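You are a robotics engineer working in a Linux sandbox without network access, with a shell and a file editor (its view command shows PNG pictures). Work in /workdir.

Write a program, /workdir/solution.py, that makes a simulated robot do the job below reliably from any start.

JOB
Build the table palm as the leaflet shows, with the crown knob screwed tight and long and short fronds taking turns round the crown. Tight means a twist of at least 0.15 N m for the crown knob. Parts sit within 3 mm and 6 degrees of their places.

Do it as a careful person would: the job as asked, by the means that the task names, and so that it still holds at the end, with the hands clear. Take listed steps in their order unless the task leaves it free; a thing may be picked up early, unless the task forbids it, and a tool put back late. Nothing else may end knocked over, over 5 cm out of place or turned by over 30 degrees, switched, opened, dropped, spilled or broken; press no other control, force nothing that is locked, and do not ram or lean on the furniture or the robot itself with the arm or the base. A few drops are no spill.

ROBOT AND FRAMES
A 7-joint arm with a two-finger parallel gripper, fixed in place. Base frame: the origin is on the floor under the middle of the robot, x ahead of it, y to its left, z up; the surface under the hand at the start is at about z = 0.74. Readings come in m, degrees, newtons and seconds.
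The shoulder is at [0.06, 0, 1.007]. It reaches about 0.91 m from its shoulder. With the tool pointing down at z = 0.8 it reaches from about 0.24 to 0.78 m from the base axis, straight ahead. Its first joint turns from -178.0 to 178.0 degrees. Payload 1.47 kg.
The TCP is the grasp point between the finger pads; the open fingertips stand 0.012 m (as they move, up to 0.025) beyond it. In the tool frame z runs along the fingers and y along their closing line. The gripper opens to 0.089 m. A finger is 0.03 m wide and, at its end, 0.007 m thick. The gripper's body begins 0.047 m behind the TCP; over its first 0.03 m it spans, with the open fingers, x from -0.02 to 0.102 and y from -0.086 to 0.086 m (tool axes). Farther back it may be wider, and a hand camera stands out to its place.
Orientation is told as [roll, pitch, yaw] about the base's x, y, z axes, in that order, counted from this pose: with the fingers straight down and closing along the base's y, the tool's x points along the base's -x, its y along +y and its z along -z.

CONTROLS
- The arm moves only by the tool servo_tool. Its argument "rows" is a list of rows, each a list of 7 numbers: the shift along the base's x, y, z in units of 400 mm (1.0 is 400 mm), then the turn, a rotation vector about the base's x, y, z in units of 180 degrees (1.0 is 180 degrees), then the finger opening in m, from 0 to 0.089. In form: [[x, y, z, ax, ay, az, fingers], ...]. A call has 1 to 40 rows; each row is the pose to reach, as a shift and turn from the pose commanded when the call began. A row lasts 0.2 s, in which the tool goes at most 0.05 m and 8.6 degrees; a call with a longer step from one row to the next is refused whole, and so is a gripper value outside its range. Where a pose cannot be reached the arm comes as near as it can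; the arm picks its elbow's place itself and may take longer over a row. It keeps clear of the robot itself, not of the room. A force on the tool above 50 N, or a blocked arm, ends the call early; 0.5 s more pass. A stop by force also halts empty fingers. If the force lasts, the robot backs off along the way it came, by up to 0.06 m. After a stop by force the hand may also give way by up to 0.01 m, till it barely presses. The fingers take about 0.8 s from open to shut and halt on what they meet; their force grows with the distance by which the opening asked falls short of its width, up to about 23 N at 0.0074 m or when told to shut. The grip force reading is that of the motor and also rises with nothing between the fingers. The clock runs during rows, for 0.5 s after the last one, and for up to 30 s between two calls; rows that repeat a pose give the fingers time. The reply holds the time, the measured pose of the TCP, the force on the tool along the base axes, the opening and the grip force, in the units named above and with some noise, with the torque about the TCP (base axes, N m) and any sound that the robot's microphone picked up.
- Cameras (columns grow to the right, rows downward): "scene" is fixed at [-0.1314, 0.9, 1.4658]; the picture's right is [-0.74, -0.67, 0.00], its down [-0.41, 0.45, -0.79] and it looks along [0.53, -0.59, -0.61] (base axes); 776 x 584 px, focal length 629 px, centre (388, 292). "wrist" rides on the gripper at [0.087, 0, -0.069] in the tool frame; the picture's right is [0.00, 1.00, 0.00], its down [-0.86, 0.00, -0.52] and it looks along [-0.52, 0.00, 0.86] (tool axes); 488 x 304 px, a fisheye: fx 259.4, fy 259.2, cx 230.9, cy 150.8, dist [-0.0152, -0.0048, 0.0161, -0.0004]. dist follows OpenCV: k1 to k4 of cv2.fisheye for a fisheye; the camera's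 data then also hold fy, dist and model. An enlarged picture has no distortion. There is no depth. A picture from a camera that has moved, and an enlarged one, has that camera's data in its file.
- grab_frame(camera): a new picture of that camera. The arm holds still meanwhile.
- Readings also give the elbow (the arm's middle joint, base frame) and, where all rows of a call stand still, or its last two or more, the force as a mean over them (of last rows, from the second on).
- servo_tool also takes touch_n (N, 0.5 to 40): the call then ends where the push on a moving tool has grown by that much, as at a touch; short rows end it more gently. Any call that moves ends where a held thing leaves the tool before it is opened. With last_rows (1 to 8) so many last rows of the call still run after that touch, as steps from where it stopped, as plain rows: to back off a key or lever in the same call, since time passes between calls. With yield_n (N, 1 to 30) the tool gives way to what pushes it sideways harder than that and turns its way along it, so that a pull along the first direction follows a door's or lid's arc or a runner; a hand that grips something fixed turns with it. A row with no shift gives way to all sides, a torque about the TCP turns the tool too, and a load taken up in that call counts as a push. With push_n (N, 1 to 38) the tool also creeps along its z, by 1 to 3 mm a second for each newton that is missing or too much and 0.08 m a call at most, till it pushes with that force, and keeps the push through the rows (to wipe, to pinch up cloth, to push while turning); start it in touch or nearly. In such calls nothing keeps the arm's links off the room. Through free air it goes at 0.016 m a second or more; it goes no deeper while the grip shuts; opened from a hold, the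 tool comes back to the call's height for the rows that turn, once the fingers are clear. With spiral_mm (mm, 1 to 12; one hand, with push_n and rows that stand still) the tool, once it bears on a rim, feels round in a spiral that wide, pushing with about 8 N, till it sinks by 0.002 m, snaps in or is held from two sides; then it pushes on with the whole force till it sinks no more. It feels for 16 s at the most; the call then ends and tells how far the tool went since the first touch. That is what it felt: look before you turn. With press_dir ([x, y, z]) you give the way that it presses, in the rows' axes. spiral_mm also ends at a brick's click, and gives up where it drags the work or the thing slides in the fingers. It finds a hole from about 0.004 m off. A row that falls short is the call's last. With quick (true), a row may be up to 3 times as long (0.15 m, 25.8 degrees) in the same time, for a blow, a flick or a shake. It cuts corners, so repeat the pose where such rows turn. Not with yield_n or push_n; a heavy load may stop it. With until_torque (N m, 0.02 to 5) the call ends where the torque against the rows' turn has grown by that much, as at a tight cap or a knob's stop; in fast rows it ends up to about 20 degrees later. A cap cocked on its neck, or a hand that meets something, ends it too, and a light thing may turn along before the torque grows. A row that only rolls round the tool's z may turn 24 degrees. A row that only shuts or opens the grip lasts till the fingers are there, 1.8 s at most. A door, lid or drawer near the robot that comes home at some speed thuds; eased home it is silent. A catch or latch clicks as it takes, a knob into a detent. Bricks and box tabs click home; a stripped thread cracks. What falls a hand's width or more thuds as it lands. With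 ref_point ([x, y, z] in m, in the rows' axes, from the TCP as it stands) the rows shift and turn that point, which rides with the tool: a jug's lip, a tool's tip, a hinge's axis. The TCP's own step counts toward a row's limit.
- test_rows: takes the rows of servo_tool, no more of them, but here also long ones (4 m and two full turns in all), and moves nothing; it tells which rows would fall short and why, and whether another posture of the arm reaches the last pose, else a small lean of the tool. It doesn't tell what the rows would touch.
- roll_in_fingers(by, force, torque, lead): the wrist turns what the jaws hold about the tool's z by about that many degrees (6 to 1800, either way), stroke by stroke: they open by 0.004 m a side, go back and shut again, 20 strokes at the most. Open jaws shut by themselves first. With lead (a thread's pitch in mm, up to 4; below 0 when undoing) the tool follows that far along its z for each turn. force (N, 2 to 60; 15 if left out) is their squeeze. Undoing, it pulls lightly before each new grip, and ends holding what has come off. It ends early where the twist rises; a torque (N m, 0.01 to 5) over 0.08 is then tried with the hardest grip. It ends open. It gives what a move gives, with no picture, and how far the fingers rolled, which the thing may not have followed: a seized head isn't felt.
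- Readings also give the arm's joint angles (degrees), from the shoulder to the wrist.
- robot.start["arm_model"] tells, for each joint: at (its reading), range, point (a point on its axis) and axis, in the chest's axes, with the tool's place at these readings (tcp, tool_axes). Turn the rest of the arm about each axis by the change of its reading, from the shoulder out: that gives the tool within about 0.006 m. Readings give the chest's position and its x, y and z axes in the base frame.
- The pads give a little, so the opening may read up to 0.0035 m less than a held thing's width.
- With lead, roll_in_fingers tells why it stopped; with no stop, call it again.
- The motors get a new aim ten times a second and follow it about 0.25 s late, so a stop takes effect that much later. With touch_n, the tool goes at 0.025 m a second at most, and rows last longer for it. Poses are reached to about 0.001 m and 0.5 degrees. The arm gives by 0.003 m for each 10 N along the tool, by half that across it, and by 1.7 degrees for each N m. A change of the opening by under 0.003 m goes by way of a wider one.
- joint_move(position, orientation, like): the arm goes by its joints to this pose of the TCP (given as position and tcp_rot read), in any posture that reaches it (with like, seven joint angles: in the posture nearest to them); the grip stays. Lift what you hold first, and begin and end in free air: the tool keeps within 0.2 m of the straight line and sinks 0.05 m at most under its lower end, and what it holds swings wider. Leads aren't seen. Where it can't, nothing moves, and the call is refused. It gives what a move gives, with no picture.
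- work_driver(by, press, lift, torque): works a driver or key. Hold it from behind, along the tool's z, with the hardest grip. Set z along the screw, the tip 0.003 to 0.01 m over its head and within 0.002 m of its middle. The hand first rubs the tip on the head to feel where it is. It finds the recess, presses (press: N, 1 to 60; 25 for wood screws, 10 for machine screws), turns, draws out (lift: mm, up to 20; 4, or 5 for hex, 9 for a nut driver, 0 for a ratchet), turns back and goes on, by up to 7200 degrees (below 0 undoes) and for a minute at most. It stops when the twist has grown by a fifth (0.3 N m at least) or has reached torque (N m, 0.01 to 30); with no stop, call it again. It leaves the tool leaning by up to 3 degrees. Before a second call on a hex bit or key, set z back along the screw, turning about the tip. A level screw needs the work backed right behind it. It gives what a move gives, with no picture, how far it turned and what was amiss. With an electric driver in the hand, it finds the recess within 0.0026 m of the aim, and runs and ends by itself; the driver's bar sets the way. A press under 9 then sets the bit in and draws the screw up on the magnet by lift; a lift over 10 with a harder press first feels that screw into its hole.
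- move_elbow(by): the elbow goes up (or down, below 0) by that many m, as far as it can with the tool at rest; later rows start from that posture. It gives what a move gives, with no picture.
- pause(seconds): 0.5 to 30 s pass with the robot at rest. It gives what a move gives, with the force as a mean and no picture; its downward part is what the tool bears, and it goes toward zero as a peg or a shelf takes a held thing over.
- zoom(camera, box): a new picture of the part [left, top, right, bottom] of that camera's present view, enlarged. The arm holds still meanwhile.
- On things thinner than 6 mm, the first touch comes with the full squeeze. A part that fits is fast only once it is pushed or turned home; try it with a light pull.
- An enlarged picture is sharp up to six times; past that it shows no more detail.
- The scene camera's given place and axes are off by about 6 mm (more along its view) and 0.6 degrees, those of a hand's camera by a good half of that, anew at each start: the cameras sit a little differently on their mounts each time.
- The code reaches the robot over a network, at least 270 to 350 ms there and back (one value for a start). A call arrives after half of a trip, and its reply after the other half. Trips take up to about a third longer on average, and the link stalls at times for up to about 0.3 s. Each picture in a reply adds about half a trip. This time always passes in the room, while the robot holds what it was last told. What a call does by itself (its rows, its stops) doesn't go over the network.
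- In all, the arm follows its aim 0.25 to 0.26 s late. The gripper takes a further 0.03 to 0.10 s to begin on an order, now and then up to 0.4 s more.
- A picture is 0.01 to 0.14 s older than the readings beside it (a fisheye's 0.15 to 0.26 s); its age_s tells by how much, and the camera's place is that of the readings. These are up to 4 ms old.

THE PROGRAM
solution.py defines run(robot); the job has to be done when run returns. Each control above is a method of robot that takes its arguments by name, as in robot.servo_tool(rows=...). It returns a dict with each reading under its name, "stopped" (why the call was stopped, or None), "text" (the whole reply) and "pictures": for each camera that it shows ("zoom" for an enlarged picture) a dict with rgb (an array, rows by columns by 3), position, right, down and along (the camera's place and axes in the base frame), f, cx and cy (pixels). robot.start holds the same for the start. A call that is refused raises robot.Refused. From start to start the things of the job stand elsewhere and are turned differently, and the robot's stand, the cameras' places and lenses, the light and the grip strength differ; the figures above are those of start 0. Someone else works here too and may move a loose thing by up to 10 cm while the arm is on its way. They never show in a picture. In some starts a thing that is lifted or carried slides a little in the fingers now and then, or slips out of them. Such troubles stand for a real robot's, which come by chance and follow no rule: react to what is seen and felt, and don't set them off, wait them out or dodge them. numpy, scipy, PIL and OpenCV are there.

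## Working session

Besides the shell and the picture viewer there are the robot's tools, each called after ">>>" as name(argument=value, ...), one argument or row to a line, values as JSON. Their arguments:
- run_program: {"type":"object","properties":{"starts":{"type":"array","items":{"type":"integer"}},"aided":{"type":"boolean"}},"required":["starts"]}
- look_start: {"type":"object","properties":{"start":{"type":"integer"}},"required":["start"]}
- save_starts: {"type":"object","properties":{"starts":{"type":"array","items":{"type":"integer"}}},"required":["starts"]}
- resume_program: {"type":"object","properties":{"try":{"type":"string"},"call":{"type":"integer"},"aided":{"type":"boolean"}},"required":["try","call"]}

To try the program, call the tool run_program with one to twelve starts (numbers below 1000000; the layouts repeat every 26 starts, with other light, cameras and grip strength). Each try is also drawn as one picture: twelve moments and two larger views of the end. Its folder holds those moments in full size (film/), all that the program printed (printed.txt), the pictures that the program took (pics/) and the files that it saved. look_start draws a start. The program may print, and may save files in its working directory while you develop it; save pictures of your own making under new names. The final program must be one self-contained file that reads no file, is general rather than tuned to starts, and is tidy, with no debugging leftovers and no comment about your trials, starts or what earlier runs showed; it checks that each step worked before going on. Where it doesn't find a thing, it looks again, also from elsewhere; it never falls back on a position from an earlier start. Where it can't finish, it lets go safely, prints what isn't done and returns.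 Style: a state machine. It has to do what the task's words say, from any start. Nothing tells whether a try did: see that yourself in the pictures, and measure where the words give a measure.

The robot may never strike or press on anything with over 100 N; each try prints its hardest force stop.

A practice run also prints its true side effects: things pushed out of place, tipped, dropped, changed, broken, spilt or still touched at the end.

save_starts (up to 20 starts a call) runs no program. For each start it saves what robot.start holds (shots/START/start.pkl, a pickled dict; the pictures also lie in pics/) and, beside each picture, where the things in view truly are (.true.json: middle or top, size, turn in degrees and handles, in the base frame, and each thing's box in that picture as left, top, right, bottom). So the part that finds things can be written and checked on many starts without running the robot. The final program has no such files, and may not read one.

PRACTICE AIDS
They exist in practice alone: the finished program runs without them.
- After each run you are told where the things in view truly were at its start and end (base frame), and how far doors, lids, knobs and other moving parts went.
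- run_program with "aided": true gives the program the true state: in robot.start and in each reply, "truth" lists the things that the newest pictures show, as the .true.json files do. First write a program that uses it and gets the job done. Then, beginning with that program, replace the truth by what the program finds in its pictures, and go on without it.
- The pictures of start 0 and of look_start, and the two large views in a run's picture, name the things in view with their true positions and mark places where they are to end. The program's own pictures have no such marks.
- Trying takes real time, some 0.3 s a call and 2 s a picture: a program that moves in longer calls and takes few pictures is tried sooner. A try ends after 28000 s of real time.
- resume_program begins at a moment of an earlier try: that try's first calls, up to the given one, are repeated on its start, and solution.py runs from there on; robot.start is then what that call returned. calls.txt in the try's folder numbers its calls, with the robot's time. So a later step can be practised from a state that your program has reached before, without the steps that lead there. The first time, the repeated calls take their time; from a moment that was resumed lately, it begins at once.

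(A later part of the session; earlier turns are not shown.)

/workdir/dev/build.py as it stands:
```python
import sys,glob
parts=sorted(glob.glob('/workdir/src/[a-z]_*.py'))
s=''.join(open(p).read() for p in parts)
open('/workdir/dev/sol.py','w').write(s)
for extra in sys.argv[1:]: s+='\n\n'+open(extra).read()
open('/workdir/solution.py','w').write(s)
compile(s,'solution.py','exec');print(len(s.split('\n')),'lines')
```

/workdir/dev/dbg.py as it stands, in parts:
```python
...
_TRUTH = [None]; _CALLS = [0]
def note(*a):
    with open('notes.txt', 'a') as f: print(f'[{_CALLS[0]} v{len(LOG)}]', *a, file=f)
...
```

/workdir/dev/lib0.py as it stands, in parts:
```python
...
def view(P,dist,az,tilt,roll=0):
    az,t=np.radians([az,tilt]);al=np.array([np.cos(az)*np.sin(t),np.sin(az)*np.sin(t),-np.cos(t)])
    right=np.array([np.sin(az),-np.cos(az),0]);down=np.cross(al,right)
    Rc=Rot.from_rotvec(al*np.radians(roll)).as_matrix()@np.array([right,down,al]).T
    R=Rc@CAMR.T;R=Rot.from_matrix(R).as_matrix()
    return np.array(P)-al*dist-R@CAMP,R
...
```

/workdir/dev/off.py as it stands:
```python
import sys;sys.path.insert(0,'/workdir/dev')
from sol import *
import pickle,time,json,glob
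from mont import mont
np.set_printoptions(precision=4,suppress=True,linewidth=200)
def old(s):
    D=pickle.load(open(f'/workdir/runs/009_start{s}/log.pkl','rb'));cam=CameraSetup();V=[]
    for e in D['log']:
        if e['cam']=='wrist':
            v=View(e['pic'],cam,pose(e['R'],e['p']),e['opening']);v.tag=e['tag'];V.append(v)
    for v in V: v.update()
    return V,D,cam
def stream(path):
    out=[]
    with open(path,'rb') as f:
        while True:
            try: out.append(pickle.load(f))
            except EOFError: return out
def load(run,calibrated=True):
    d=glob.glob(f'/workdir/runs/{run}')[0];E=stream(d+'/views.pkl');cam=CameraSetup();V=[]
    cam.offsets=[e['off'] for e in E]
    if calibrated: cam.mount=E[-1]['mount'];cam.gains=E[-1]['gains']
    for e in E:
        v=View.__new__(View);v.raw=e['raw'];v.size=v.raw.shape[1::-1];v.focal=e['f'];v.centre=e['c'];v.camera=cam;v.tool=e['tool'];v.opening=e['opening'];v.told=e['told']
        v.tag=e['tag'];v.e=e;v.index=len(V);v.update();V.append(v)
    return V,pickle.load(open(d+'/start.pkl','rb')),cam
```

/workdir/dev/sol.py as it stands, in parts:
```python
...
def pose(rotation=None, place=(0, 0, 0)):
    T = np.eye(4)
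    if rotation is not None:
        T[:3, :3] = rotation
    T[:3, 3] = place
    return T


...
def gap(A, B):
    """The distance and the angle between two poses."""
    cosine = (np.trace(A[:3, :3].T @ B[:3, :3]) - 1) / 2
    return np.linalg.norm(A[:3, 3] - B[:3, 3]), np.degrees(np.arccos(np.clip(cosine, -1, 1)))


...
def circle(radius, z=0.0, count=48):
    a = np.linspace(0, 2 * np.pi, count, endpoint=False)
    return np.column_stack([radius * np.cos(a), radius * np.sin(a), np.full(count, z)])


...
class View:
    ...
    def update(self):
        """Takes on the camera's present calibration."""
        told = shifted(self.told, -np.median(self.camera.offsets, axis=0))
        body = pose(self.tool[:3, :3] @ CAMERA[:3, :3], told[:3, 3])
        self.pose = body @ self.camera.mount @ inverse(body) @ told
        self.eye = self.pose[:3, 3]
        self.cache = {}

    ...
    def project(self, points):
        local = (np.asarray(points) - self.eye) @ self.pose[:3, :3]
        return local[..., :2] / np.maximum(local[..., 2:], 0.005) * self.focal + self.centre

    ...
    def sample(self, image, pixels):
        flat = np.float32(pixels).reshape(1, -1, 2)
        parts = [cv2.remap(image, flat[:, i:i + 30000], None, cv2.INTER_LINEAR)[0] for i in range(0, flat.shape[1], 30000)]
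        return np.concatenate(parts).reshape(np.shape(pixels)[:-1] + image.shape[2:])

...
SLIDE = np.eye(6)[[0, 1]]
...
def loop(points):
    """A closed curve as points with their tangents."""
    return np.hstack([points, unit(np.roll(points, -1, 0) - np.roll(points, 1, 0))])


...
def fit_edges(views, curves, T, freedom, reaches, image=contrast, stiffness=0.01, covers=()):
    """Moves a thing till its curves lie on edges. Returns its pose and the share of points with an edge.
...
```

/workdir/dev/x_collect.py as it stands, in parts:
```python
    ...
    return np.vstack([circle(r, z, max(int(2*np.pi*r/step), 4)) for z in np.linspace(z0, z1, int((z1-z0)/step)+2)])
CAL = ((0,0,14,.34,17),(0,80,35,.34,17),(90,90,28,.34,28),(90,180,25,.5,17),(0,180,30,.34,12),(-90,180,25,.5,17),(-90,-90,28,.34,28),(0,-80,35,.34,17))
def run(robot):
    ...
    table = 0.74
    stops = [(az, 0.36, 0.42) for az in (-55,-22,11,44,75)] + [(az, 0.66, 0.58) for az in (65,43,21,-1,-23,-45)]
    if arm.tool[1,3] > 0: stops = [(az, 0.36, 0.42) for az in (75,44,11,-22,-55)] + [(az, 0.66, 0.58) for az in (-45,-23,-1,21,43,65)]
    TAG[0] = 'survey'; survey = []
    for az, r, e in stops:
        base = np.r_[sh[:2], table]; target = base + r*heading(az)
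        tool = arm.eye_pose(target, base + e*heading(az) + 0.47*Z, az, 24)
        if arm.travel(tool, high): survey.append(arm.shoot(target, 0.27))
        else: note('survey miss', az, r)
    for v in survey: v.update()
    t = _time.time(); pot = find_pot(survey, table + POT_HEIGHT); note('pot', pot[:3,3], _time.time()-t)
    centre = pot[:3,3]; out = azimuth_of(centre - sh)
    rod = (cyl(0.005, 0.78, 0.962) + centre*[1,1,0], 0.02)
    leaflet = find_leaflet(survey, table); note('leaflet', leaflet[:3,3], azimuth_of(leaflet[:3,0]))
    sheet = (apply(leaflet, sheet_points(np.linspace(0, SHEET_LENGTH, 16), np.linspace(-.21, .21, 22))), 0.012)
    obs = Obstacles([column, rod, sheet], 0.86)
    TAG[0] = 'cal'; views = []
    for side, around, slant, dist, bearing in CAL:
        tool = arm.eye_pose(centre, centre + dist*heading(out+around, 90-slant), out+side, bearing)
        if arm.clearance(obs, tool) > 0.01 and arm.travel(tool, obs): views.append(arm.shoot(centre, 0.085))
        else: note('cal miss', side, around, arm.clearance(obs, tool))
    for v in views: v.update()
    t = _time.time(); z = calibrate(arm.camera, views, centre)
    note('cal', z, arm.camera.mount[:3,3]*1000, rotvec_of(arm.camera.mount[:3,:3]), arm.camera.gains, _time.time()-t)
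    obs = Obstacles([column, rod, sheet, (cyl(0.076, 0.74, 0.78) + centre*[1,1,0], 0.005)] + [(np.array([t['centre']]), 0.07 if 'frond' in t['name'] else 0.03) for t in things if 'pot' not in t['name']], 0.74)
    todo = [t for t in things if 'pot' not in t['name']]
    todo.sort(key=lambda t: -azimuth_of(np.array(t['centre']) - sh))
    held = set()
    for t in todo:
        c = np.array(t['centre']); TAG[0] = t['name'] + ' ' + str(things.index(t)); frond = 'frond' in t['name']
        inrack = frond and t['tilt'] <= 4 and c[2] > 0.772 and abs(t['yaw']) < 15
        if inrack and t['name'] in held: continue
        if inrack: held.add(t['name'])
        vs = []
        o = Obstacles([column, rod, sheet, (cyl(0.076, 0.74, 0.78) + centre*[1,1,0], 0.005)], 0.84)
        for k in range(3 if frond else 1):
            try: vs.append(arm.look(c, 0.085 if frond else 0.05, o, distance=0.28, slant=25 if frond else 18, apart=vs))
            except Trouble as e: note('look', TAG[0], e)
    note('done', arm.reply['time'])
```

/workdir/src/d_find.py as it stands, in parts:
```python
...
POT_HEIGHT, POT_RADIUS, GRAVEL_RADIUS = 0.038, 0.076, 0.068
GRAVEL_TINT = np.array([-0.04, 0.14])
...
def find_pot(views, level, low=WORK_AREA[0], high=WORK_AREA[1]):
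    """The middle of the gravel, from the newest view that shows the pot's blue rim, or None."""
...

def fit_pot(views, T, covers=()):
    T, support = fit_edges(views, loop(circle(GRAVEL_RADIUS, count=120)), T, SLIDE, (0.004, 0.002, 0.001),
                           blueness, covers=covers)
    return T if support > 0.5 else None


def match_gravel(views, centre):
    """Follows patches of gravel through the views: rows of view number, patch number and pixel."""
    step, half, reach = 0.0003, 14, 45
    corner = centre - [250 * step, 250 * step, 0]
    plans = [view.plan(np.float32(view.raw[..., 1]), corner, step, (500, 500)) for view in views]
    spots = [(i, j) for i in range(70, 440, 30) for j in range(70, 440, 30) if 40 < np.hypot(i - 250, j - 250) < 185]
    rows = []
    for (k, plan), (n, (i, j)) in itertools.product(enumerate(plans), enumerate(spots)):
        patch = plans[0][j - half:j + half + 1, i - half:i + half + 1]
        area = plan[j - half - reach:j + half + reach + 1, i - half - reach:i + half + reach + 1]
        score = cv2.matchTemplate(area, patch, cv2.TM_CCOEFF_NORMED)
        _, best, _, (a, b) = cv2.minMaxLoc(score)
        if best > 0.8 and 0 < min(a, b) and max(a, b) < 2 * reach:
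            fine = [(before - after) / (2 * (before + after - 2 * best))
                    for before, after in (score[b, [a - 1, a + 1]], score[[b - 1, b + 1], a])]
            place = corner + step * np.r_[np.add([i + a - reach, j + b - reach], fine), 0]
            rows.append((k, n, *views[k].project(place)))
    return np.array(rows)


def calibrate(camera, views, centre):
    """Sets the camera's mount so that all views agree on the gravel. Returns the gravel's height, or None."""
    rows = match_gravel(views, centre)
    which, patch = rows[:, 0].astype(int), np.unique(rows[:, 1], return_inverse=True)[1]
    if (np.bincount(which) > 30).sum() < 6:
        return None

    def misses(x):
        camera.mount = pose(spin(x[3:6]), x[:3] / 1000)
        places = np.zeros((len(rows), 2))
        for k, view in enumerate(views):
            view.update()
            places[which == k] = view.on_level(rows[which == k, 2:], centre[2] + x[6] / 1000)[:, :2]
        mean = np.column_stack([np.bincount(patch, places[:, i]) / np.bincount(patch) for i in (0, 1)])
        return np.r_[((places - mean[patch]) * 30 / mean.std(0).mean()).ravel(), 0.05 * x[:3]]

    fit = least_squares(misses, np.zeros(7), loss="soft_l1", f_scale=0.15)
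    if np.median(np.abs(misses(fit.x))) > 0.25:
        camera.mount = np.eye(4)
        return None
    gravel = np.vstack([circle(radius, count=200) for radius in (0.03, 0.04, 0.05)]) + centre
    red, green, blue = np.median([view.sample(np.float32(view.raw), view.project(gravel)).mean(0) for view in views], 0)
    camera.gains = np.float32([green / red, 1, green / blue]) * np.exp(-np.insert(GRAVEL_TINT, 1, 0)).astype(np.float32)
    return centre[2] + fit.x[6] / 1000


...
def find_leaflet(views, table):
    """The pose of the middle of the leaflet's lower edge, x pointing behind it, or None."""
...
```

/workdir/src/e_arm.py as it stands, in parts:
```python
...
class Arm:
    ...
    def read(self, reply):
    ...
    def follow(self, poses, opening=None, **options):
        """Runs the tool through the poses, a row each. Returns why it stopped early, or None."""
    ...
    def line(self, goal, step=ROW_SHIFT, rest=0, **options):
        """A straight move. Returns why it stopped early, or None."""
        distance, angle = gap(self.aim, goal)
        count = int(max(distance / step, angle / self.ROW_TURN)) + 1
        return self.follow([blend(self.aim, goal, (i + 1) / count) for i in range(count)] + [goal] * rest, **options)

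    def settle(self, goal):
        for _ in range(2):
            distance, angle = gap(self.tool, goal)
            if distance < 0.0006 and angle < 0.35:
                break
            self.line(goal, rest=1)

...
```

View /workdir/pics/b.png

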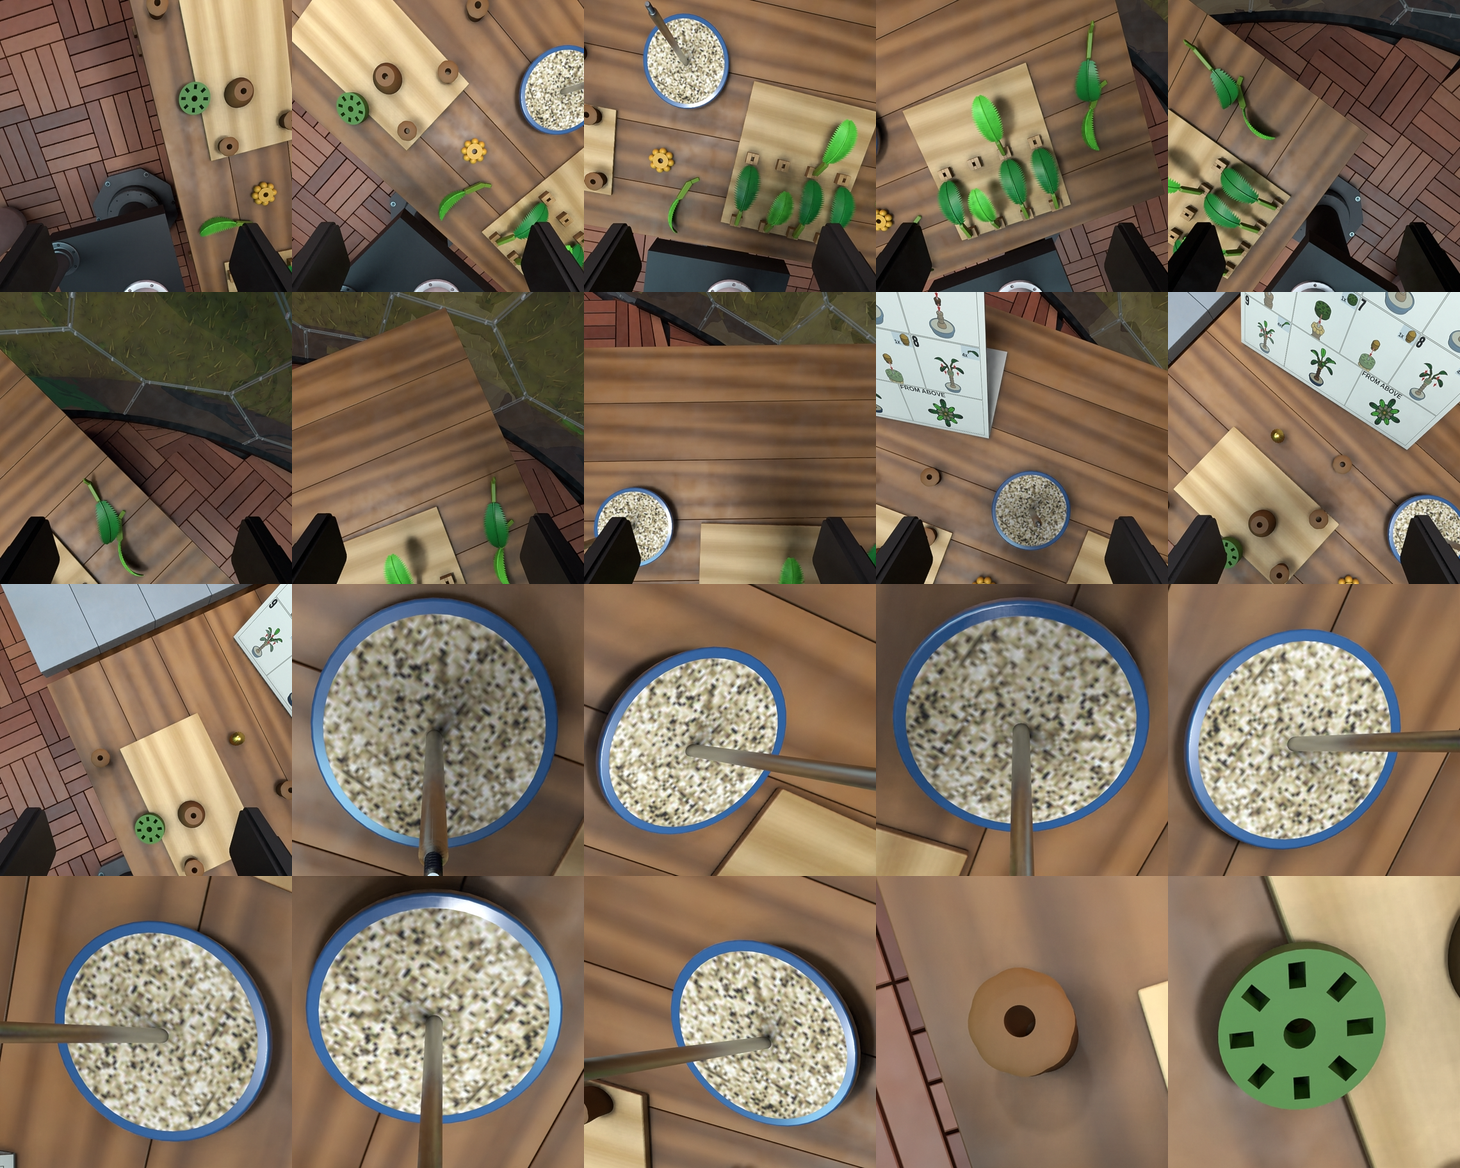

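```bash
cd /workdir; python - <<'E'
import re
s=open('src/d_find.py').read()
old=s[s.index("    gravel = np.vstack([circle(radius, count=200)"):s.index("    return centre[2] + fit.x[6] / 1000")]
s=s.replace(old,"")
s=s.replace("def match_gravel(",'''def balance(camera, views, centre):
    """Sets the camera's gains so that the gravel shows its true colour."""
    gravel = np.vstack([circle(radius, count=200) for radius in (0.03, 0.04, 0.05)]) + centre
    colours = [view.sample(np.float32(view.raw), view.project(gravel)).mean(0) for view in views
               if view.sample(view.free, view.project(gravel)).min() > 0.99 and fit_pot([view], pose(None, centre), 0.004) is not None]
    if colours:
        red, green, blue = np.median(colours, axis=0)
        camera.gains = np.float32([green / red, 1, green / blue] * np.exp(-np.insert(GRAVEL_TINT, 1, 0)))


def match_gravel(''')
s=s.replace('''def fit_pot(views, T, covers=()):
    T, support = fit_edges(views, loop(circle(GRAVEL_RADIUS, count=120)), T, SLIDE, (0.004, 0.002, 0.001),
                           blueness, covers=covers)''','''def fit_pot(views, T, finest=0.001, covers=()):
    reaches = [reach for reach in (0.008, 0.004, 0.002, 0.001) if reach >= finest]
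    T, support = fit_edges(views, loop(circle(GRAVEL_RADIUS, count=120)), T, SLIDE, reaches, blueness, covers=covers)''')
open('src/d_find.py','w').write(s)
s=open('src/e_arm.py').read()
s=s.replace('''            distance, angle = gap(self.tool, goal)
            if distance < 0.004 and angle < 2:
                return True
''','''            if not stopped and 0.003 < gap(self.tool, goal)[0] < 0.015:
                self.follow([self.aim])
                self.line(goal, rest=1)
            distance, angle = gap(self.tool, goal)
            if distance < 0.004 and angle < 2:
                return True
''')
open('src/e_arm.py','w').write(s)
s=open('dev/x_collect.py').read()
s=s.replace("    centre = pot[:3,3]; out","    balance(arm.camera, survey, pot[:3,3]); note('gains', arm.camera.gains)\n    for v in survey: v.update()\n    centre = pot[:3,3]; out")
s=s.replace("    note('cal', z,","    balance(arm.camera, views, centre)\n    note('cal', z,")
s=s.replace("        else: note('survey miss', az, r)","        else: note('survey miss', az, r)\n        for t in (_TRUTH[0]['things'] if isinstance(_TRUTH[0], dict) else _TRUTH[0]):\n            if 'knob' in t['name'] and not any('knob' in u['name'] for u in things): things.append(t); note(t)")
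s=s.replace("(0,180,30,.34,12),","(0,180,30,.34,12),(0,180,18,.42,22),")
s=s.replace("for k in range(3 if frond else 1):","for k in range((3 if inrack or not many else 8) if frond else 2 if 'knob' in t['name'] else 1):")
s=s.replace("slant=25 if frond else 18, apart=vs","slant=(25 if k<3 else 42) if frond else 18, apart=vs if k<3 else vs[3:]")
s=s.replace("    held = set()","    held = set(); many = abs(things[0]['centre'][0]-0.665)<0.002 or abs(things[0]['centre'][0]-0.567)<0.002")
s=s.replace("    leaflet = find_leaflet(survey, table); note(","    leaflet = find_leaflet(survey, table)\n    if leaflet is None: note('NO LEAFLET'); return\n    note(")
open('dev/x_collect.py','w').write(s)
E
python dev/build.py dev/dbg.py dev/x_collect.py; cd dev; python -c "
from off import *
V,st,cam=load('010_start9');p=find_pot(V,.778);balance(cam,V,p[:3,3]);print(cam.gains);[v.update() for v in V];print(find_leaflet(V,.74))"
```

```text
922 lines
[0.869  1.     1.1514]
[[ 0.9994  0.0349  0.      0.7   ]
 [-0.0349  0.9994  0.      0.538 ]
 [ 0.      0.      1.      0.74  ]
 [ 0.      0.      0.      1.    ]]
```

>>> run_program(
  starts=[0,1,2,3,4,5,6,8,9,10,11,12],
  aided=true,
)

```text
start 0: the program ran to its end; ended at 252 s after 190 calls; force stops 0; side effects: none; picture: runs/011_start0/film.png
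truly, at the start (base frame, m): weighted palm pot middle [0.567, 0.175, 0.851], turned 162.0 degrees; trunk foot middle [0.361, 0.423, 0.761], turned 94.0 degrees; trunk section middle [0.446, 0.347, 0.761], turned -179.0 degrees; trunk section middle [0.557, 0.385, 0.753], turned 161.0 degrees; trunk section middle [0.318, 0.33, 0.761], turned -145.0 degrees; trunk section middle [0.243, 0.602, 0.753], turned -34.0 degrees; coconut ring middle [0.382, 0.206, 0.748], turned -93.0 degrees; slotted crown middle [0.275, 0.434, 0.757], turned 73.0 degrees; long frond middle [0.344, 0.025, 0.775], turned -2.0 degrees; short frond middle [0.292, 0.142, 0.75], turned -153.0 degrees; long frond middle [0.339, -0.105, 0.775], turned -2.0 degrees; short frond middle [0.329, -0.039, 0.794], turned -2.0 degrees; long frond middle [0.503, -0.313, 0.768], turned 157.0 degrees; short frond middle [0.412, -0.31, 0.752], turned -167.0 degrees; long frond middle [0.336, -0.17, 0.775], turned -2.0 degrees; short frond middle [0.466, -0.11, 0.794], turned -2.0 degrees
truly, at the end (base frame, m): weighted palm pot middle [0.567, 0.175, 0.851], turned 162.0 degrees; trunk foot middle [0.361, 0.423, 0.761], turned 94.0 degrees; trunk section middle [0.446, 0.347, 0.761], turned -179.0 degrees; trunk section middle [0.557, 0.385, 0.753], turned 161.0 degrees; trunk section middle [0.318, 0.33, 0.761], turned -145.0 degrees; trunk section middle [0.243, 0.602, 0.753], turned -34.0 degrees; coconut ring middle [0.382, 0.206, 0.748], turned -93.0 degrees; slotted crown middle [0.275, 0.434, 0.757], turned 73.0 degrees; long frond middle [0.344, 0.025, 0.775], turned -2.0 degrees; short frond middle [0.292, 0.142, 0.75], turned -153.0 degrees; long frond middle [0.339, -0.105, 0.775], turned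 -2.0 degrees; short frond middle [0.329, -0.039, 0.794], turned -2.0 degrees; long frond middle [0.503, -0.313, 0.768], turned 157.0 degrees; short frond middle [0.412, -0.31, 0.752], turned -167.0 degrees; long frond middle [0.336, -0.17, 0.775], turned -2.0 degrees; short frond middle [0.466, -0.11, 0.794], turned -2.0 degrees

start 1: the program ran to its end; ended at 222 s after 132 calls; force stops 0; side effects: none; picture: runs/011_start1/film.png
truly, at the start (base frame, m): weighted palm pot middle [0.639, 0.137, 0.851], turned -112.0 degrees; trunk foot middle [0.569, 0.37, 0.761], turned 113.0 degrees; trunk section middle [0.633, 0.459, 0.753], turned 127.0 degrees; trunk section middle [0.494, 0.596, 0.753], turned 72.0 degrees; trunk section middle [0.345, 0.44, 0.753], turned 54.0 degrees; trunk section middle [0.575, 0.583, 0.753], turned -106.0 degrees; coconut ring middle [0.351, 0.534, 0.748], turned -97.0 degrees; slotted crown middle [0.446, 0.504, 0.759], turned 6.0 degrees; long frond middle [0.418, 0.169, 0.757], turned 165.0 degrees; short frond middle [0.557, -0.098, 0.794], turned 1.0 degrees; long frond middle [0.43, -0.165, 0.775], turned 1.0 degrees; short frond middle [0.417, -0.1, 0.794], turned 1.0 degrees; long frond middle [0.568, -0.279, 0.757], turned -13.0 degrees; short frond middle [0.556, -0.033, 0.794], turned 1.0 degrees; long frond middle [0.431, -0.23, 0.775], turned 1.0 degrees; short frond middle [0.558, -0.163, 0.794], turned 1.0 degrees
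truly, at the end (base frame, m): weighted palm pot middle [0.639, 0.137, 0.851], turned -112.0 degrees; trunk foot middle [0.569, 0.37, 0.761], turned 113.0 degrees; trunk section middle [0.633, 0.459, 0.753], turned 127.0 degrees; trunk section middle [0.494, 0.596, 0.753], turned 72.0 degrees; trunk section middle [0.345, 0.44, 0.753], turned 54.0 degrees; trunk section middle [0.575, 0.583, 0.753], turned -106.0 degrees; coconut ring middle [0.351, 0.534, 0.748], turned -97.0 degrees; slotted crown middle [0.446, 0.504, 0.759], turned 6.0 degrees; long frond middle [0.418, 0.169, 0.757], turned 165.0 degrees; short frond middle [0.557, -0.098, 0.794], turned 1.0 degrees; long frond middle [0.43, -0.165, 0.775], turned 1.0 degrees; short frond middle [0.417, -0.1, 0.794], turned 1.0 degrees; long frond middle [0.568, -0.279, 0.757], turned -13.0 degrees; short frond middle [0.556, -0.033, 0.794], turned 1.0 degrees; long frond middle [0.431, -0.23, 0.775], turned 1.0 degrees; short frond middle [0.558, -0.163, 0.794], turned 1.0 degrees

start 2: the program ran to its end; ended at 199 s after 129 calls; force stops 0; side effects: none; picture: runs/011_start2/film.png
truly, at the start (base frame, m): weighted palm pot middle [0.577, 0.068, 0.851], turned 86.0 degrees; trunk foot middle [0.408, 0.494, 0.761], turned -175.0 degrees; trunk section middle [0.227, 0.299, 0.753], turned 52.0 degrees; trunk section middle [0.279, 0.093, 0.753], turned 17.0 degrees; trunk section middle [0.558, 0.22, 0.753], turned 115.0 degrees; trunk section middle [0.327, 0.266, 0.761], turned -112.0 degrees; coconut ring middle [0.203, 0.439, 0.748], turned 35.0 degrees; slotted crown middle [0.241, 0.198, 0.751], turned 136.0 degrees; long frond middle [0.349, -0.089, 0.775], turned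 0.0 degrees; short frond middle [0.477, -0.154, 0.794], turned 0.0 degrees; long frond middle [0.35, -0.219, 0.775], turned 0.0 degrees; short frond middle [0.337, -0.155, 0.794], turned 0.0 degrees; long frond middle [0.527, -0.38, 0.768], turned -17.0 degrees; short frond middle [0.387, 0.001, 0.754], turned 149.0 degrees; long frond middle [0.328, -0.34, 0.761], turned 92.0 degrees; short frond middle [0.478, -0.219, 0.794], turned 0.0 degrees
truly, at the end (base frame, m): weighted palm pot middle [0.577, 0.068, 0.851], turned 86.0 degrees; trunk foot middle [0.408, 0.494, 0.761], turned -175.0 degrees; trunk section middle [0.227, 0.299, 0.753], turned 52.0 degrees; trunk section middle [0.279, 0.093, 0.753], turned 17.0 degrees; trunk section middle [0.558, 0.22, 0.753], turned 115.0 degrees; trunk section middle [0.327, 0.266, 0.761], turned -112.0 degrees; coconut ring middle [0.203, 0.439, 0.748], turned 35.0 degrees; slotted crown middle [0.241, 0.198, 0.751], turned 136.0 degrees; long frond middle [0.349, -0.089, 0.775], turned 0.0 degrees; short frond middle [0.477, -0.154, 0.794], turned 0.0 degrees; long frond middle [0.35, -0.219, 0.775], turned 0.0 degrees; short frond middle [0.337, -0.155, 0.794], turned 0.0 degrees; long frond middle [0.527, -0.38, 0.768], turned -17.0 degrees; short frond middle [0.387, 0.001, 0.754], turned 149.0 degrees; long frond middle [0.328, -0.34, 0.761], turned 92.0 degrees; short frond middle [0.478, -0.219, 0.794], turned 0.0 degrees

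start 3: the program ran to its end; ended at 172 s after 123 calls; force stops 0; side effects: none; picture: runs/011_start3/film.png
truly, at the start (base frame, m): weighted palm pot middle [0.636, 0.201, 0.851], turned 85.0 degrees; trunk foot middle [0.333, 0.57, 0.753], turned -115.0 degrees; trunk section middle [0.616, 0.564, 0.753], turned 113.0 degrees; trunk section middle [0.613, 0.329, 0.753], turned -17.0 degrees; trunk section middle [0.371, 0.257, 0.753], turned 173.0 degrees; trunk section middle [0.421, 0.577, 0.761], turned -79.0 degrees; coconut ring middle [0.322, 0.481, 0.748], turned 43.0 degrees; slotted crown middle [0.544, 0.586, 0.759], turned 9.0 degrees; long frond middle [0.423, 0.009, 0.775], turned 4.0 degrees; short frond middle [0.385, 0.129, 0.749], turned 130.0 degrees; long frond middle [0.433, -0.121, 0.775], turned 4.0 degrees; short frond middle [0.415, -0.057, 0.794], turned 4.0 degrees; long frond middle [0.577, -0.175, 0.775], turned 4.0 degrees; short frond middle [0.55, 0.019, 0.794], turned 4.0 degrees; long frond middle [0.438, -0.186, 0.775], turned 4.0 degrees; short frond middle [0.56, -0.111, 0.794], turned 4.0 degrees
truly, at the end (base frame, m): weighted palm pot middle [0.636, 0.201, 0.851], turned 85.0 degrees; trunk foot middle [0.333, 0.57, 0.753], turned -115.0 degrees; trunk section middle [0.616, 0.564, 0.753], turned 113.0 degrees; trunk section middle [0.613, 0.329, 0.753], turned -17.0 degrees; trunk section middle [0.371, 0.257, 0.753], turned 173.0 degrees; trunk section middle [0.421, 0.577, 0.761], turned -79.0 degrees; coconut ring middle [0.322, 0.481, 0.748], turned 43.0 degrees; slotted crown middle [0.544, 0.586, 0.759], turned 9.0 degrees; long frond middle [0.423, 0.009, 0.775], turned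 4.0 degrees; short frond middle [0.385, 0.129, 0.749], turned 130.0 degrees; long frond middle [0.433, -0.121, 0.775], turned 4.0 degrees; short frond middle [0.415, -0.057, 0.794], turned 4.0 degrees; long frond middle [0.577, -0.175, 0.775], turned 4.0 degrees; short frond middle [0.55, 0.019, 0.794], turned 4.0 degrees; long frond middle [0.438, -0.186, 0.775], turned 4.0 degrees; short frond middle [0.56, -0.111, 0.794], turned 4.0 degrees

start 4: the program ran to its end; ended at 176 s after 120 calls; force stops 0; side effects: none; picture: runs/011_start4/film.png
truly, at the start (base frame, m): weighted palm pot middle [0.515, 0.033, 0.851], turned 19.0 degrees; trunk foot middle [0.238, 0.204, 0.753], turned -118.0 degrees; trunk section middle [0.296, 0.435, 0.761], turned -77.0 degrees; trunk section middle [0.523, 0.194, 0.753], turned -94.0 degrees; trunk section middle [0.548, 0.335, 0.753], turned 103.0 degrees; trunk section middle [0.287, 0.052, 0.753], turned 135.0 degrees; coconut ring middle [0.392, 0.24, 0.756], turned 143.0 degrees; slotted crown middle [0.411, 0.419, 0.759], turned -143.0 degrees; long frond middle [0.332, -0.122, 0.775], turned 0.0 degrees; short frond middle [0.459, -0.187, 0.794], turned 0.0 degrees; long frond middle [0.332, -0.252, 0.775], turned 0.0 degrees; short frond middle [0.316, -0.376, 0.757], turned -46.0 degrees; long frond middle [0.447, -0.445, 0.757], turned -37.0 degrees; short frond middle [0.459, -0.122, 0.794], turned 0.0 degrees; long frond middle [0.332, -0.317, 0.775], turned 0.0 degrees; short frond middle [0.686, -0.255, 0.749], turned 170.0 degrees
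truly, at the end (base frame, m): weighted palm pot middle [0.515, 0.033, 0.851], turned 19.0 degrees; trunk foot middle [0.238, 0.204, 0.753], turned -118.0 degrees; trunk section middle [0.296, 0.435, 0.761], turned -77.0 degrees; trunk section middle [0.523, 0.194, 0.753], turned -94.0 degrees; trunk section middle [0.548, 0.335, 0.753], turned 103.0 degrees; trunk section middle [0.287, 0.052, 0.753], turned 135.0 degrees; coconut ring middle [0.392, 0.24, 0.756], turned 143.0 degrees; slotted crown middle [0.411, 0.419, 0.759], turned -143.0 degrees; long frond middle [0.332, -0.122, 0.775], turned 0.0 degrees; short frond middle [0.459, -0.187, 0.794], turned 0.0 degrees; long frond middle [0.332, -0.252, 0.775], turned 0.0 degrees; short frond middle [0.316, -0.376, 0.757], turned -46.0 degrees; long frond middle [0.447, -0.445, 0.757], turned -37.0 degrees; short frond middle [0.459, -0.122, 0.794], turned 0.0 degrees; long frond middle [0.332, -0.317, 0.775], turned 0.0 degrees; short frond middle [0.686, -0.255, 0.749], turned 170.0 degrees

start 5: the program ran to its end; ended at 198 s after 140 calls; force stops 0; side effects: none; picture: runs/011_start5/film.png
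truly, at the start (base frame, m): weighted palm pot middle [0.463, 0.084, 0.851], turned 108.0 degrees; trunk foot middle [0.235, 0.305, 0.753], turned -9.0 degrees; trunk section middle [0.409, 0.232, 0.761], turned 110.0 degrees; trunk section middle [0.287, 0.118, 0.753], turned -9.0 degrees; trunk section middle [0.459, 0.448, 0.761], turned -166.0 degrees; trunk section middle [0.24, 0.059, 0.753], turned 97.0 degrees; coconut ring middle [0.344, 0.588, 0.748], turned -45.0 degrees; slotted crown middle [0.336, 0.238, 0.759], turned 74.0 degrees; long frond middle [0.274, -0.095, 0.761], turned -67.0 degrees; short frond middle [0.472, -0.167, 0.794], turned 7.0 degrees; long frond middle [0.353, -0.247, 0.775], turned 7.0 degrees; short frond middle [0.333, -0.184, 0.794], turned 7.0 degrees; long frond middle [0.498, -0.345, 0.761], turned 46.0 degrees; short frond middle [0.465, -0.103, 0.794], turned 7.0 degrees; long frond middle [0.338, -0.377, 0.761], turned 38.0 degrees; short frond middle [0.48, -0.232, 0.794], turned 7.0 degrees
truly, at the end (base frame, m): weighted palm pot middle [0.463, 0.084, 0.851], turned 108.0 degrees; trunk foot middle [0.235, 0.305, 0.753], turned -9.0 degrees; trunk section middle [0.409, 0.232, 0.761], turned 110.0 degrees; trunk section middle [0.287, 0.118, 0.753], turned -9.0 degrees; trunk section middle [0.459, 0.448, 0.761], turned -166.0 degrees; trunk section middle [0.24, 0.059, 0.753], turned 97.0 degrees; coconut ring middle [0.344, 0.588, 0.748], turned -45.0 degrees; slotted crown middle [0.336, 0.238, 0.759], turned 74.0 degrees; long frond middle [0.274, -0.095, 0.761], turned -67.0 degrees; short frond middle [0.472, -0.167, 0.794], turned 7.0 degrees; long frond middle [0.353, -0.247, 0.775], turned 7.0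 degrees; short frond middle [0.333, -0.184, 0.794], turned 7.0 degrees; long frond middle [0.498, -0.345, 0.761], turned 46.0 degrees; short frond middle [0.465, -0.103, 0.794], turned 7.0 degrees; long frond middle [0.338, -0.377, 0.761], turned 38.0 degrees; short frond middle [0.48, -0.232, 0.794], turned 7.0 degrees

start 6: the program ran to its end; ended at 208 s after 151 calls; force stops 0; side effects: none; picture: runs/011_start6/film.png
truly, at the start (base frame, m): weighted palm pot middle [0.483, 0.252, 0.851], turned -88.0 degrees; trunk foot middle [0.599, 0.471, 0.753], turned 100.0 degrees; trunk section middle [0.313, 0.661, 0.753], turned 34.0 degrees; trunk section middle [0.473, 0.512, 0.761], turned 167.0 degrees; trunk section middle [0.443, 0.715, 0.753], turned 5.0 degrees; trunk section middle [0.451, 0.446, 0.761], turned -96.0 degrees; coconut ring middle [0.291, 0.545, 0.748], turned -126.0 degrees; slotted crown middle [0.405, 0.603, 0.759], turned -51.0 degrees; long frond middle [0.329, 0.016, 0.761], turned 14.0 degrees; short frond middle [0.647, 0.234, 0.749], turned -116.0 degrees; long frond middle [0.4, -0.069, 0.775], turned 2.0 degrees; short frond middle [0.324, 0.255, 0.749], turned -33.0 degrees; long frond middle [0.639, -0.147, 0.761], turned 166.0 degrees; short frond middle [0.523, 0.066, 0.794], turned 2.0 degrees; long frond middle [0.458, -0.206, 0.768], turned 66.0 degrees; short frond middle [0.527, -0.064, 0.794], turned 2.0 degrees
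truly, at the end (base frame, m): weighted palm pot middle [0.483, 0.252, 0.851], turned -88.0 degrees; trunk foot middle [0.599, 0.471, 0.753], turned 100.0 degrees; trunk section middle [0.313, 0.661, 0.753], turned 34.0 degrees; trunk section middle [0.473, 0.512, 0.761], turned 167.0 degrees; trunk section middle [0.443, 0.715, 0.753], turned 5.0 degrees; trunk section middle [0.451, 0.446, 0.761], turned -96.0 degrees; coconut ring middle [0.291, 0.545, 0.748], turned -126.0 degrees; slotted crown middle [0.405, 0.603, 0.759], turned -51.0 degrees; long frond middle [0.329, 0.016, 0.761], turned 14.0 degrees; short frond middle [0.647, 0.234, 0.749], turned -116.0 degrees; long frond middle [0.4, -0.069, 0.775], turned 2.0 degrees; short frond middle [0.324, 0.255, 0.749], turned -33.0 degrees; long frond middle [0.639, -0.147, 0.761], turned 166.0 degrees; short frond middle [0.523, 0.066, 0.794], turned 2.0 degrees; long frond middle [0.458, -0.206, 0.768], turned 66.0 degrees; short frond middle [0.527, -0.064, 0.794], turned 2.0 degrees

start 8: the program ran to its end; ended at 166 s after 128 calls; force stops 0; side effects: none; picture: runs/011_start8/film.png
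truly, at the start (base frame, m): weighted palm pot middle [0.516, 0.236, 0.851], turned -116.0 degrees; trunk foot middle [0.363, 0.648, 0.761], turned -86.0 degrees; trunk section middle [0.243, 0.528, 0.753], turned 107.0 degrees; trunk section middle [0.355, 0.319, 0.753], turned -116.0 degrees; trunk section middle [0.542, 0.62, 0.753], turned 52.0 degrees; trunk section middle [0.375, 0.38, 0.761], turned 168.0 degrees; coconut ring middle [0.318, 0.506, 0.756], turned 160.0 degrees; slotted crown middle [0.264, 0.637, 0.755], turned -162.0 degrees; long frond middle [0.332, 0.078, 0.775], turned 0.0 degrees; short frond middle [0.459, 0.013, 0.794], turned 0.0 degrees; long frond middle [0.31, 0.199, 0.757], turned 33.0 degrees; short frond middle [0.319, 0.013, 0.794], turned 0.0 degrees; long frond middle [0.548, -0.211, 0.757], turned 179.0 degrees; short frond middle [0.459, 0.078, 0.794], turned 0.0 degrees; long frond middle [0.332, -0.117, 0.775], turned 0.0 degrees; short frond middle [0.358, -0.209, 0.749], turned -109.0 degrees
truly, at the end (base frame, m): weighted palm pot middle [0.516, 0.236, 0.851], turned -116.0 degrees; trunk foot middle [0.363, 0.648, 0.761], turned -86.0 degrees; trunk section middle [0.243, 0.528, 0.753], turned 107.0 degrees; trunk section middle [0.355, 0.319, 0.753], turned -116.0 degrees; trunk section middle [0.542, 0.62, 0.753], turned 52.0 degrees; trunk section middle [0.375, 0.38, 0.761], turned 168.0 degrees; coconut ring middle [0.318, 0.506, 0.756], turned 160.0 degrees; slotted crown middle [0.264, 0.637, 0.755], turned -162.0 degrees; long frond middle [0.332, 0.078, 0.775], turned 0.0 degrees; short frond middle [0.459, 0.013, 0.794], turned 0.0 degrees; long frond middle [0.31, 0.199, 0.757], turned 33.0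 degrees; short frond middle [0.319, 0.013, 0.794], turned 0.0 degrees; long frond middle [0.548, -0.211, 0.757], turned 179.0 degrees; short frond middle [0.459, 0.078, 0.794], turned 0.0 degrees; long frond middle [0.332, -0.117, 0.775], turned 0.0 degrees; short frond middle [0.358, -0.209, 0.749], turned -109.0 degrees

start 9: the program ran to its end; ended at 239 s after 180 calls; force stops 0; side effects: none; picture: runs/011_start9/film.png
truly, at the start (base frame, m): weighted palm pot middle [0.665, 0.182, 0.851], turned -38.0 degrees; trunk foot middle [0.523, 0.378, 0.761], turned -170.0 degrees; trunk section middle [0.634, 0.574, 0.753], turned -106.0 degrees; trunk section middle [0.645, 0.426, 0.753], turned -39.0 degrees; trunk section middle [0.474, 0.145, 0.753], turned 125.0 degrees; trunk section middle [0.453, 0.532, 0.761], turned -165.0 degrees; coconut ring middle [0.333, 0.498, 0.748], turned 72.0 degrees; slotted crown middle [0.339, 0.343, 0.751], turned -130.0 degrees; long frond middle [0.446, 0.021, 0.775], turned -4.0 degrees; short frond middle [0.335, 0.161, 0.75], turned 118.0 degrees; long frond middle [0.437, -0.109, 0.775], turned -4.0 degrees; short frond middle [0.429, -0.043, 0.794], turned -4.0 degrees; long frond middle [0.562, -0.222, 0.769], turned 151.0 degrees; short frond middle [0.573, 0.012, 0.794], turned -4.0 degrees; long frond middle [0.356, -0.272, 0.768], turned -49.0 degrees; short frond middle [0.564, -0.118, 0.794], turned -4.0 degrees
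truly, at the end (base frame, m): weighted palm pot middle [0.665, 0.182, 0.851], turned -38.0 degrees; trunk foot middle [0.523, 0.378, 0.761], turned -170.0 degrees; trunk section middle [0.634, 0.574, 0.753], turned -106.0 degrees; trunk section middle [0.645, 0.426, 0.753], turned -39.0 degrees; trunk section middle [0.474, 0.145, 0.753], turned 125.0 degrees; trunk section middle [0.453, 0.532, 0.761], turned -165.0 degrees; coconut ring middle [0.333, 0.498, 0.748], turned 72.0 degrees; slotted crown middle [0.339, 0.343, 0.751], turned -130.0 degrees; long frond middle [0.446, 0.021, 0.775], turned -4.0 degrees; short frond middle [0.335, 0.161, 0.75], turned 118.0 degrees; long frond middle [0.437, -0.109, 0.775], turned -4.0 degrees; short frond middle [0.429, -0.043, 0.794], turned -4.0 degrees; long frond middle [0.562, -0.222, 0.769], turned 151.0 degrees; short frond middle [0.573, 0.012, 0.794], turned -4.0 degrees; long frond middle [0.356, -0.272, 0.768], turned -49.0 degrees; short frond middle [0.564, -0.118, 0.794], turned -4.0 degrees

start 10: the program ran to its end; ended at 187 s after 138 calls; force stops 0; side effects: none; picture: runs/011_start10/film.png
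truly, at the start (base frame, m): weighted palm pot middle [0.492, 0.139, 0.851], turned -78.0 degrees; trunk foot middle [0.562, 0.399, 0.753], turned 37.0 degrees; trunk section middle [0.416, 0.287, 0.761], turned 13.0 degrees; trunk section middle [0.576, 0.279, 0.753], turned 75.0 degrees; trunk section middle [0.562, 0.616, 0.753], turned 170.0 degrees; trunk section middle [0.473, 0.507, 0.761], turned 69.0 degrees; coconut ring middle [0.288, 0.452, 0.748], turned 171.0 degrees; slotted crown middle [0.396, 0.548, 0.759], turned 109.0 degrees; long frond middle [0.382, -0.022, 0.775], turned 0.0 degrees; short frond middle [0.509, -0.087, 0.794], turned 0.0 degrees; long frond middle [0.382, -0.152, 0.775], turned 0.0 degrees; short frond middle [0.369, -0.087, 0.794], turned 0.0 degrees; long frond middle [0.549, -0.34, 0.768], turned -58.0 degrees; short frond middle [0.285, 0.079, 0.742], turned 54.0 degrees; long frond middle [0.377, -0.341, 0.757], turned -155.0 degrees; short frond middle [0.509, -0.152, 0.794], turned 0.0 degrees
truly, at the end (base frame, m): weighted palm pot middle [0.492, 0.139, 0.851], turned -78.0 degrees; trunk foot middle [0.562, 0.399, 0.753], turned 37.0 degrees; trunk section middle [0.416, 0.287, 0.761], turned 13.0 degrees; trunk section middle [0.576, 0.279, 0.753], turned 75.0 degrees; trunk section middle [0.562, 0.616, 0.753], turned 170.0 degrees; trunk section middle [0.473, 0.507, 0.761], turned 69.0 degrees; coconut ring middle [0.288, 0.452, 0.748], turned 171.0 degrees; slotted crown middle [0.396, 0.548, 0.759], turned 109.0 degrees; long frond middle [0.382, -0.022, 0.775], turned 0.0 degrees; short frond middle [0.509, -0.087, 0.794], turned 0.0 degrees; long frond middle [0.382, -0.152, 0.775], turned 0.0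 degrees; short frond middle [0.369, -0.087, 0.794], turned 0.0 degrees; long frond middle [0.549, -0.34, 0.768], turned -58.0 degrees; short frond middle [0.285, 0.079, 0.742], turned 54.0 degrees; long frond middle [0.377, -0.341, 0.757], turned -155.0 degrees; short frond middle [0.509, -0.152, 0.794], turned 0.0 degrees

start 11: the program ran to its end; ended at 246 s after 182 calls; force stops 0; side effects: none; picture: runs/011_start11/film.png
truly, at the start (base frame, m): weighted palm pot middle [0.454, 0.095, 0.851], turned -93.0 degrees; trunk foot middle [0.611, 0.131, 0.753], turned 31.0 degrees; trunk section middle [0.226, 0.304, 0.753], turned 31.0 degrees; trunk section middle [0.245, 0.136, 0.753], turned -34.0 degrees; trunk section middle [0.359, 0.447, 0.761], turned -161.0 degrees; trunk section middle [0.242, 0.234, 0.753], turned 77.0 degrees; coconut ring middle [0.301, 0.542, 0.748], turned -140.0 degrees; slotted crown middle [0.262, 0.429, 0.755], turned -62.0 degrees; long frond middle [0.331, 0.092, 0.757], turned 89.0 degrees; short frond middle [0.493, -0.143, 0.794], turned 0.0 degrees; long frond middle [0.303, -0.2, 0.761], turned 54.0 degrees; short frond middle [0.271, 0.013, 0.749], turned -76.0 degrees; long frond middle [0.591, -0.087, 0.757], turned 97.0 degrees; short frond middle [0.512, -0.381, 0.75], turned -140.0 degrees; long frond middle [0.286, -0.348, 0.761], turned 47.0 degrees; short frond middle [0.493, -0.208, 0.794], turned 0.0 degrees
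truly, at the end (base frame, m): weighted palm pot middle [0.454, 0.095, 0.851], turned -93.0 degrees; trunk foot middle [0.611, 0.131, 0.753], turned 31.0 degrees; trunk section middle [0.226, 0.304, 0.753], turned 31.0 degrees; trunk section middle [0.245, 0.136, 0.753], turned -34.0 degrees; trunk section middle [0.359, 0.447, 0.761], turned -161.0 degrees; trunk section middle [0.242, 0.234, 0.753], turned 77.0 degrees; coconut ring middle [0.301, 0.542, 0.748], turned -140.0 degrees; slotted crown middle [0.262, 0.429, 0.755], turned -62.0 degrees; long frond middle [0.331, 0.092, 0.757], turned 89.0 degrees; short frond middle [0.493, -0.143, 0.794], turned 0.0 degrees; long frond middle [0.303, -0.2, 0.761], turned 54.0 degrees; short frond middle [0.271, 0.013, 0.749], turned -76.0 degrees; long frond middle [0.591, -0.087, 0.757], turned 97.0 degrees; short frond middle [0.512, -0.381, 0.75], turned -140.0 degrees; long frond middle [0.286, -0.348, 0.761], turned 47.0 degrees; short frond middle [0.493, -0.208, 0.794], turned 0.0 degrees

start 12: the program ran to its end; ended at 198 s after 149 calls; force stops 0; side effects: none; picture: runs/011_start12/film.png
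truly, at the start (base frame, m): weighted palm pot middle [0.504, 0.182, 0.851], turned -31.0 degrees; trunk foot middle [0.322, 0.348, 0.758], turned 88.0 degrees; trunk section middle [0.412, 0.687, 0.753], turned -3.0 degrees; trunk section middle [0.6, 0.54, 0.753], turned 21.0 degrees; trunk section middle [0.477, 0.354, 0.761], turned -133.0 degrees; trunk section middle [0.272, 0.266, 0.753], turned -178.0 degrees; coconut ring middle [0.508, 0.484, 0.756], turned 15.0 degrees; slotted crown middle [0.266, 0.486, 0.751], turned 147.0 degrees; long frond middle [0.334, 0.143, 0.757], turned 72.0 degrees; short frond middle [0.509, -0.037, 0.794], turned 0.0 degrees; long frond middle [0.382, -0.102, 0.775], turned 0.0 degrees; short frond middle [0.369, -0.037, 0.794], turned 0.0 degrees; long frond middle [0.536, -0.298, 0.757], turned 30.0 degrees; short frond middle [0.509, 0.028, 0.794], turned 0.0 degrees; long frond middle [0.382, -0.167, 0.775], turned 0.0 degrees; short frond middle [0.388, -0.272, 0.75], turned 20.0 degrees
truly, at the end (base frame, m): weighted palm pot middle [0.504, 0.182, 0.851], turned -31.0 degrees; trunk section middle [0.412, 0.687, 0.753], turned -3.0 degrees; trunk section middle [0.6, 0.54, 0.753], turned 21.0 degrees; coconut ring middle [0.508, 0.484, 0.756], turned 15.0 degrees; long frond middle [0.334, 0.143, 0.757], turned 72.0 degrees; short frond middle [0.509, -0.037, 0.794], turned 0.0 degrees; long frond middle [0.382, -0.102, 0.775], turned 0.0 degrees; short frond middle [0.369, -0.037, 0.794], turned 0.0 degrees; long frond middle [0.536, -0.298, 0.757], turned 30.0 degrees; short frond middle [0.509, 0.028, 0.794], turned 0.0 degrees; long frond middle [0.382, -0.167, 0.775], turned 0.0 degrees; short frond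 middle [0.388, -0.272, 0.75], turned 20.0 degrees; frond board middle [0.455, -0.07, 0.752], turned -90.0 degrees
```

```bash
cd /workdir; for s in 0 1 2 3 4 5 6 8 9 10 11 12; do echo "== $s"; grep -v "gains\|pot \|done" runs/011_start$s/notes.txt | cut -c1-190 | sed 's/"box.*//' | awk '!s[$0]++'; grep -c "move_elbow\|joint_move\|STOP\|REFUSED" runs/011_start$s/calls.log; done
```

```text
== 0
[47 v11] leaflet [0.646 0.514 0.74 ] 10.0
[61 v15] cal miss 0 180 0.04
[75 v19] cal 0.7783320944908138 [1.6855 3.7137 4.8139] [ 0.417  -0.0027 -0.0215] [1.0064 1.     0.9926] 1.758044719696045
[120 v32] look short frond 9 no place to look from
[169 v45] look long frond 12 no place to look from
[190 v52] look short frond 13 no place to look from
0
== 1
[41 v11] leaflet [0.682 0.478 0.74 ] 0.0
[53 v15] cal miss 0 180 0.04
[69 v19] cal 0.7777117884480406 [ 1.2433 -4.3753 -4.5132] [-0.0175 -0.2039  0.0487] [0.9711 1.     0.9833] 2.251762628555298
0
== 2
[35 v11] leaflet [0.628 0.43  0.74 ] 4.0
[47 v15] cal miss 0 180 0.04
[59 v19] cal 0.7780705644279067 [-1.2392  2.7174 -3.7077] [ 0.043  -0.2892  0.0243] [0.9707 1.     0.9933] 1.6106345653533936
0
== 3
[41 v11] leaflet [0.7  0.52 0.74] 2.0
[57 v15] cal miss 0 180 0.04
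[69 v19] cal 0.778456177475063 [ 0.5207  1.895  -0.7471] [-0.2747 -0.3418 -0.0852] [1.052  1.     0.9474] 1.4323456287384033
[108 v28] look short frond 9 no place to look from
[123 v33] look long frond 8 no place to look from
0
== 4
[33 v11] leaflet [0.598 0.412 0.74 ] 2.0
[45 v15] cal miss 0 180 0.02768828239504348
[45 v15] cal miss 0 180 0.04
[54 v18] cal 0.7783273451850229 [ 0.9643  2.7811 -2.4881] [ 0.3327 -0.1153  0.3108] [0.9521 1.     1.0251] 1.0415167808532715
0
== 5
[41 v11] leaflet [0.604 0.424 0.74 ] 4.0
[55 v15] cal miss 0 180 -0.00991168008256267
[55 v15] cal miss 0 180 0.04
[66 v18] cal 0.7780055157244153 [ 0.934   2.139  -2.5728] [-0.1459 -0.0817  0.2941] [0.9617 1.     1.0593] 1.1993741989135742
[105 v29] look long frond 8 no place to look from
0
== 6
[35 v11] leaflet [0.652 0.58  0.74 ] -2.0
[49 v15] cal miss 0 180 0.04
[61 v19] cal 0.7782162289521383 [ 2.2277 -2.7484  0.6493] [0.0371 0.255  0.0542] [0.9697 1.     1.0259] 1.5074353218078613
[89 v27] look short frond 11 no place to look from
[109 v33] look short frond 13 no place to look from
0
== 8
[39 v11] leaflet [0.616 0.616 0.74 ] -4.0
[51 v15] cal miss 0 180 0.04
[65 v19] cal 0.7779157959433889 [-0.0735 -3.206  -2.363 ] [0.045  0.1285 0.6765] [0.9958 1.     0.9774] 2.0222995281219482
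[92 v28] look long frond 10 no place to look from
0
== 9
[39 v11] leaflet [0.7   0.538 0.74 ] 0.0
[59 v15] cal miss 0 180 0.04
[73 v19] cal 0.7784689923019938 [-1.7091  2.0425  1.8991] [-0.2023  0.217   0.0132] [0.8667 1.     1.1521] 1.6330018043518066
[99 v27] look short frond 9 no place to look from
[165 v45] look long frond 12 no place to look from
[180 v48] look long frond 14 no place to look from
0
== 10
[39 v11] leaflet [0.634 0.472 0.74 ] -2.0
[51 v15] cal miss 0 180 0.02266944166868897
[51 v15] cal miss 0 180 0.04
[60 v18] cal 0.7782334423881971 [-0.1789  0.9445  2.5907] [-0.0307  0.0942 -0.2908] [0.9803 1.     1.0073] 0.9662520885467529
0
== 11
[41 v11] leaflet [0.616 0.442 0.74 ] -6.000000000000001
[55 v15] cal miss 0 180 -0.016289176251993734
[55 v15] cal miss 0 180 0.04
[64 v18] cal 0.7785546287583869 [-2.4472  1.3554  0.6583] [ 0.099   0.0776 -0.135 ] [0.9923 1.     1.0469] 1.1040699481964111
0
== 12
[43 v11] leaflet [0.664 0.562 0.74 ] 2.0
[59 v15] cal miss 0 180 0.04
[75 v19] cal 0.7779054401081583 [ 1.7515 -0.9586 -1.9709] [ 0.2023  0.0498 -0.0519] [1.0014 1.     0.9881] 1.1872217655181885
[108 v28] look long frond 8 no place to look from
[125 v33] look long frond 10 no place to look from
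0
```

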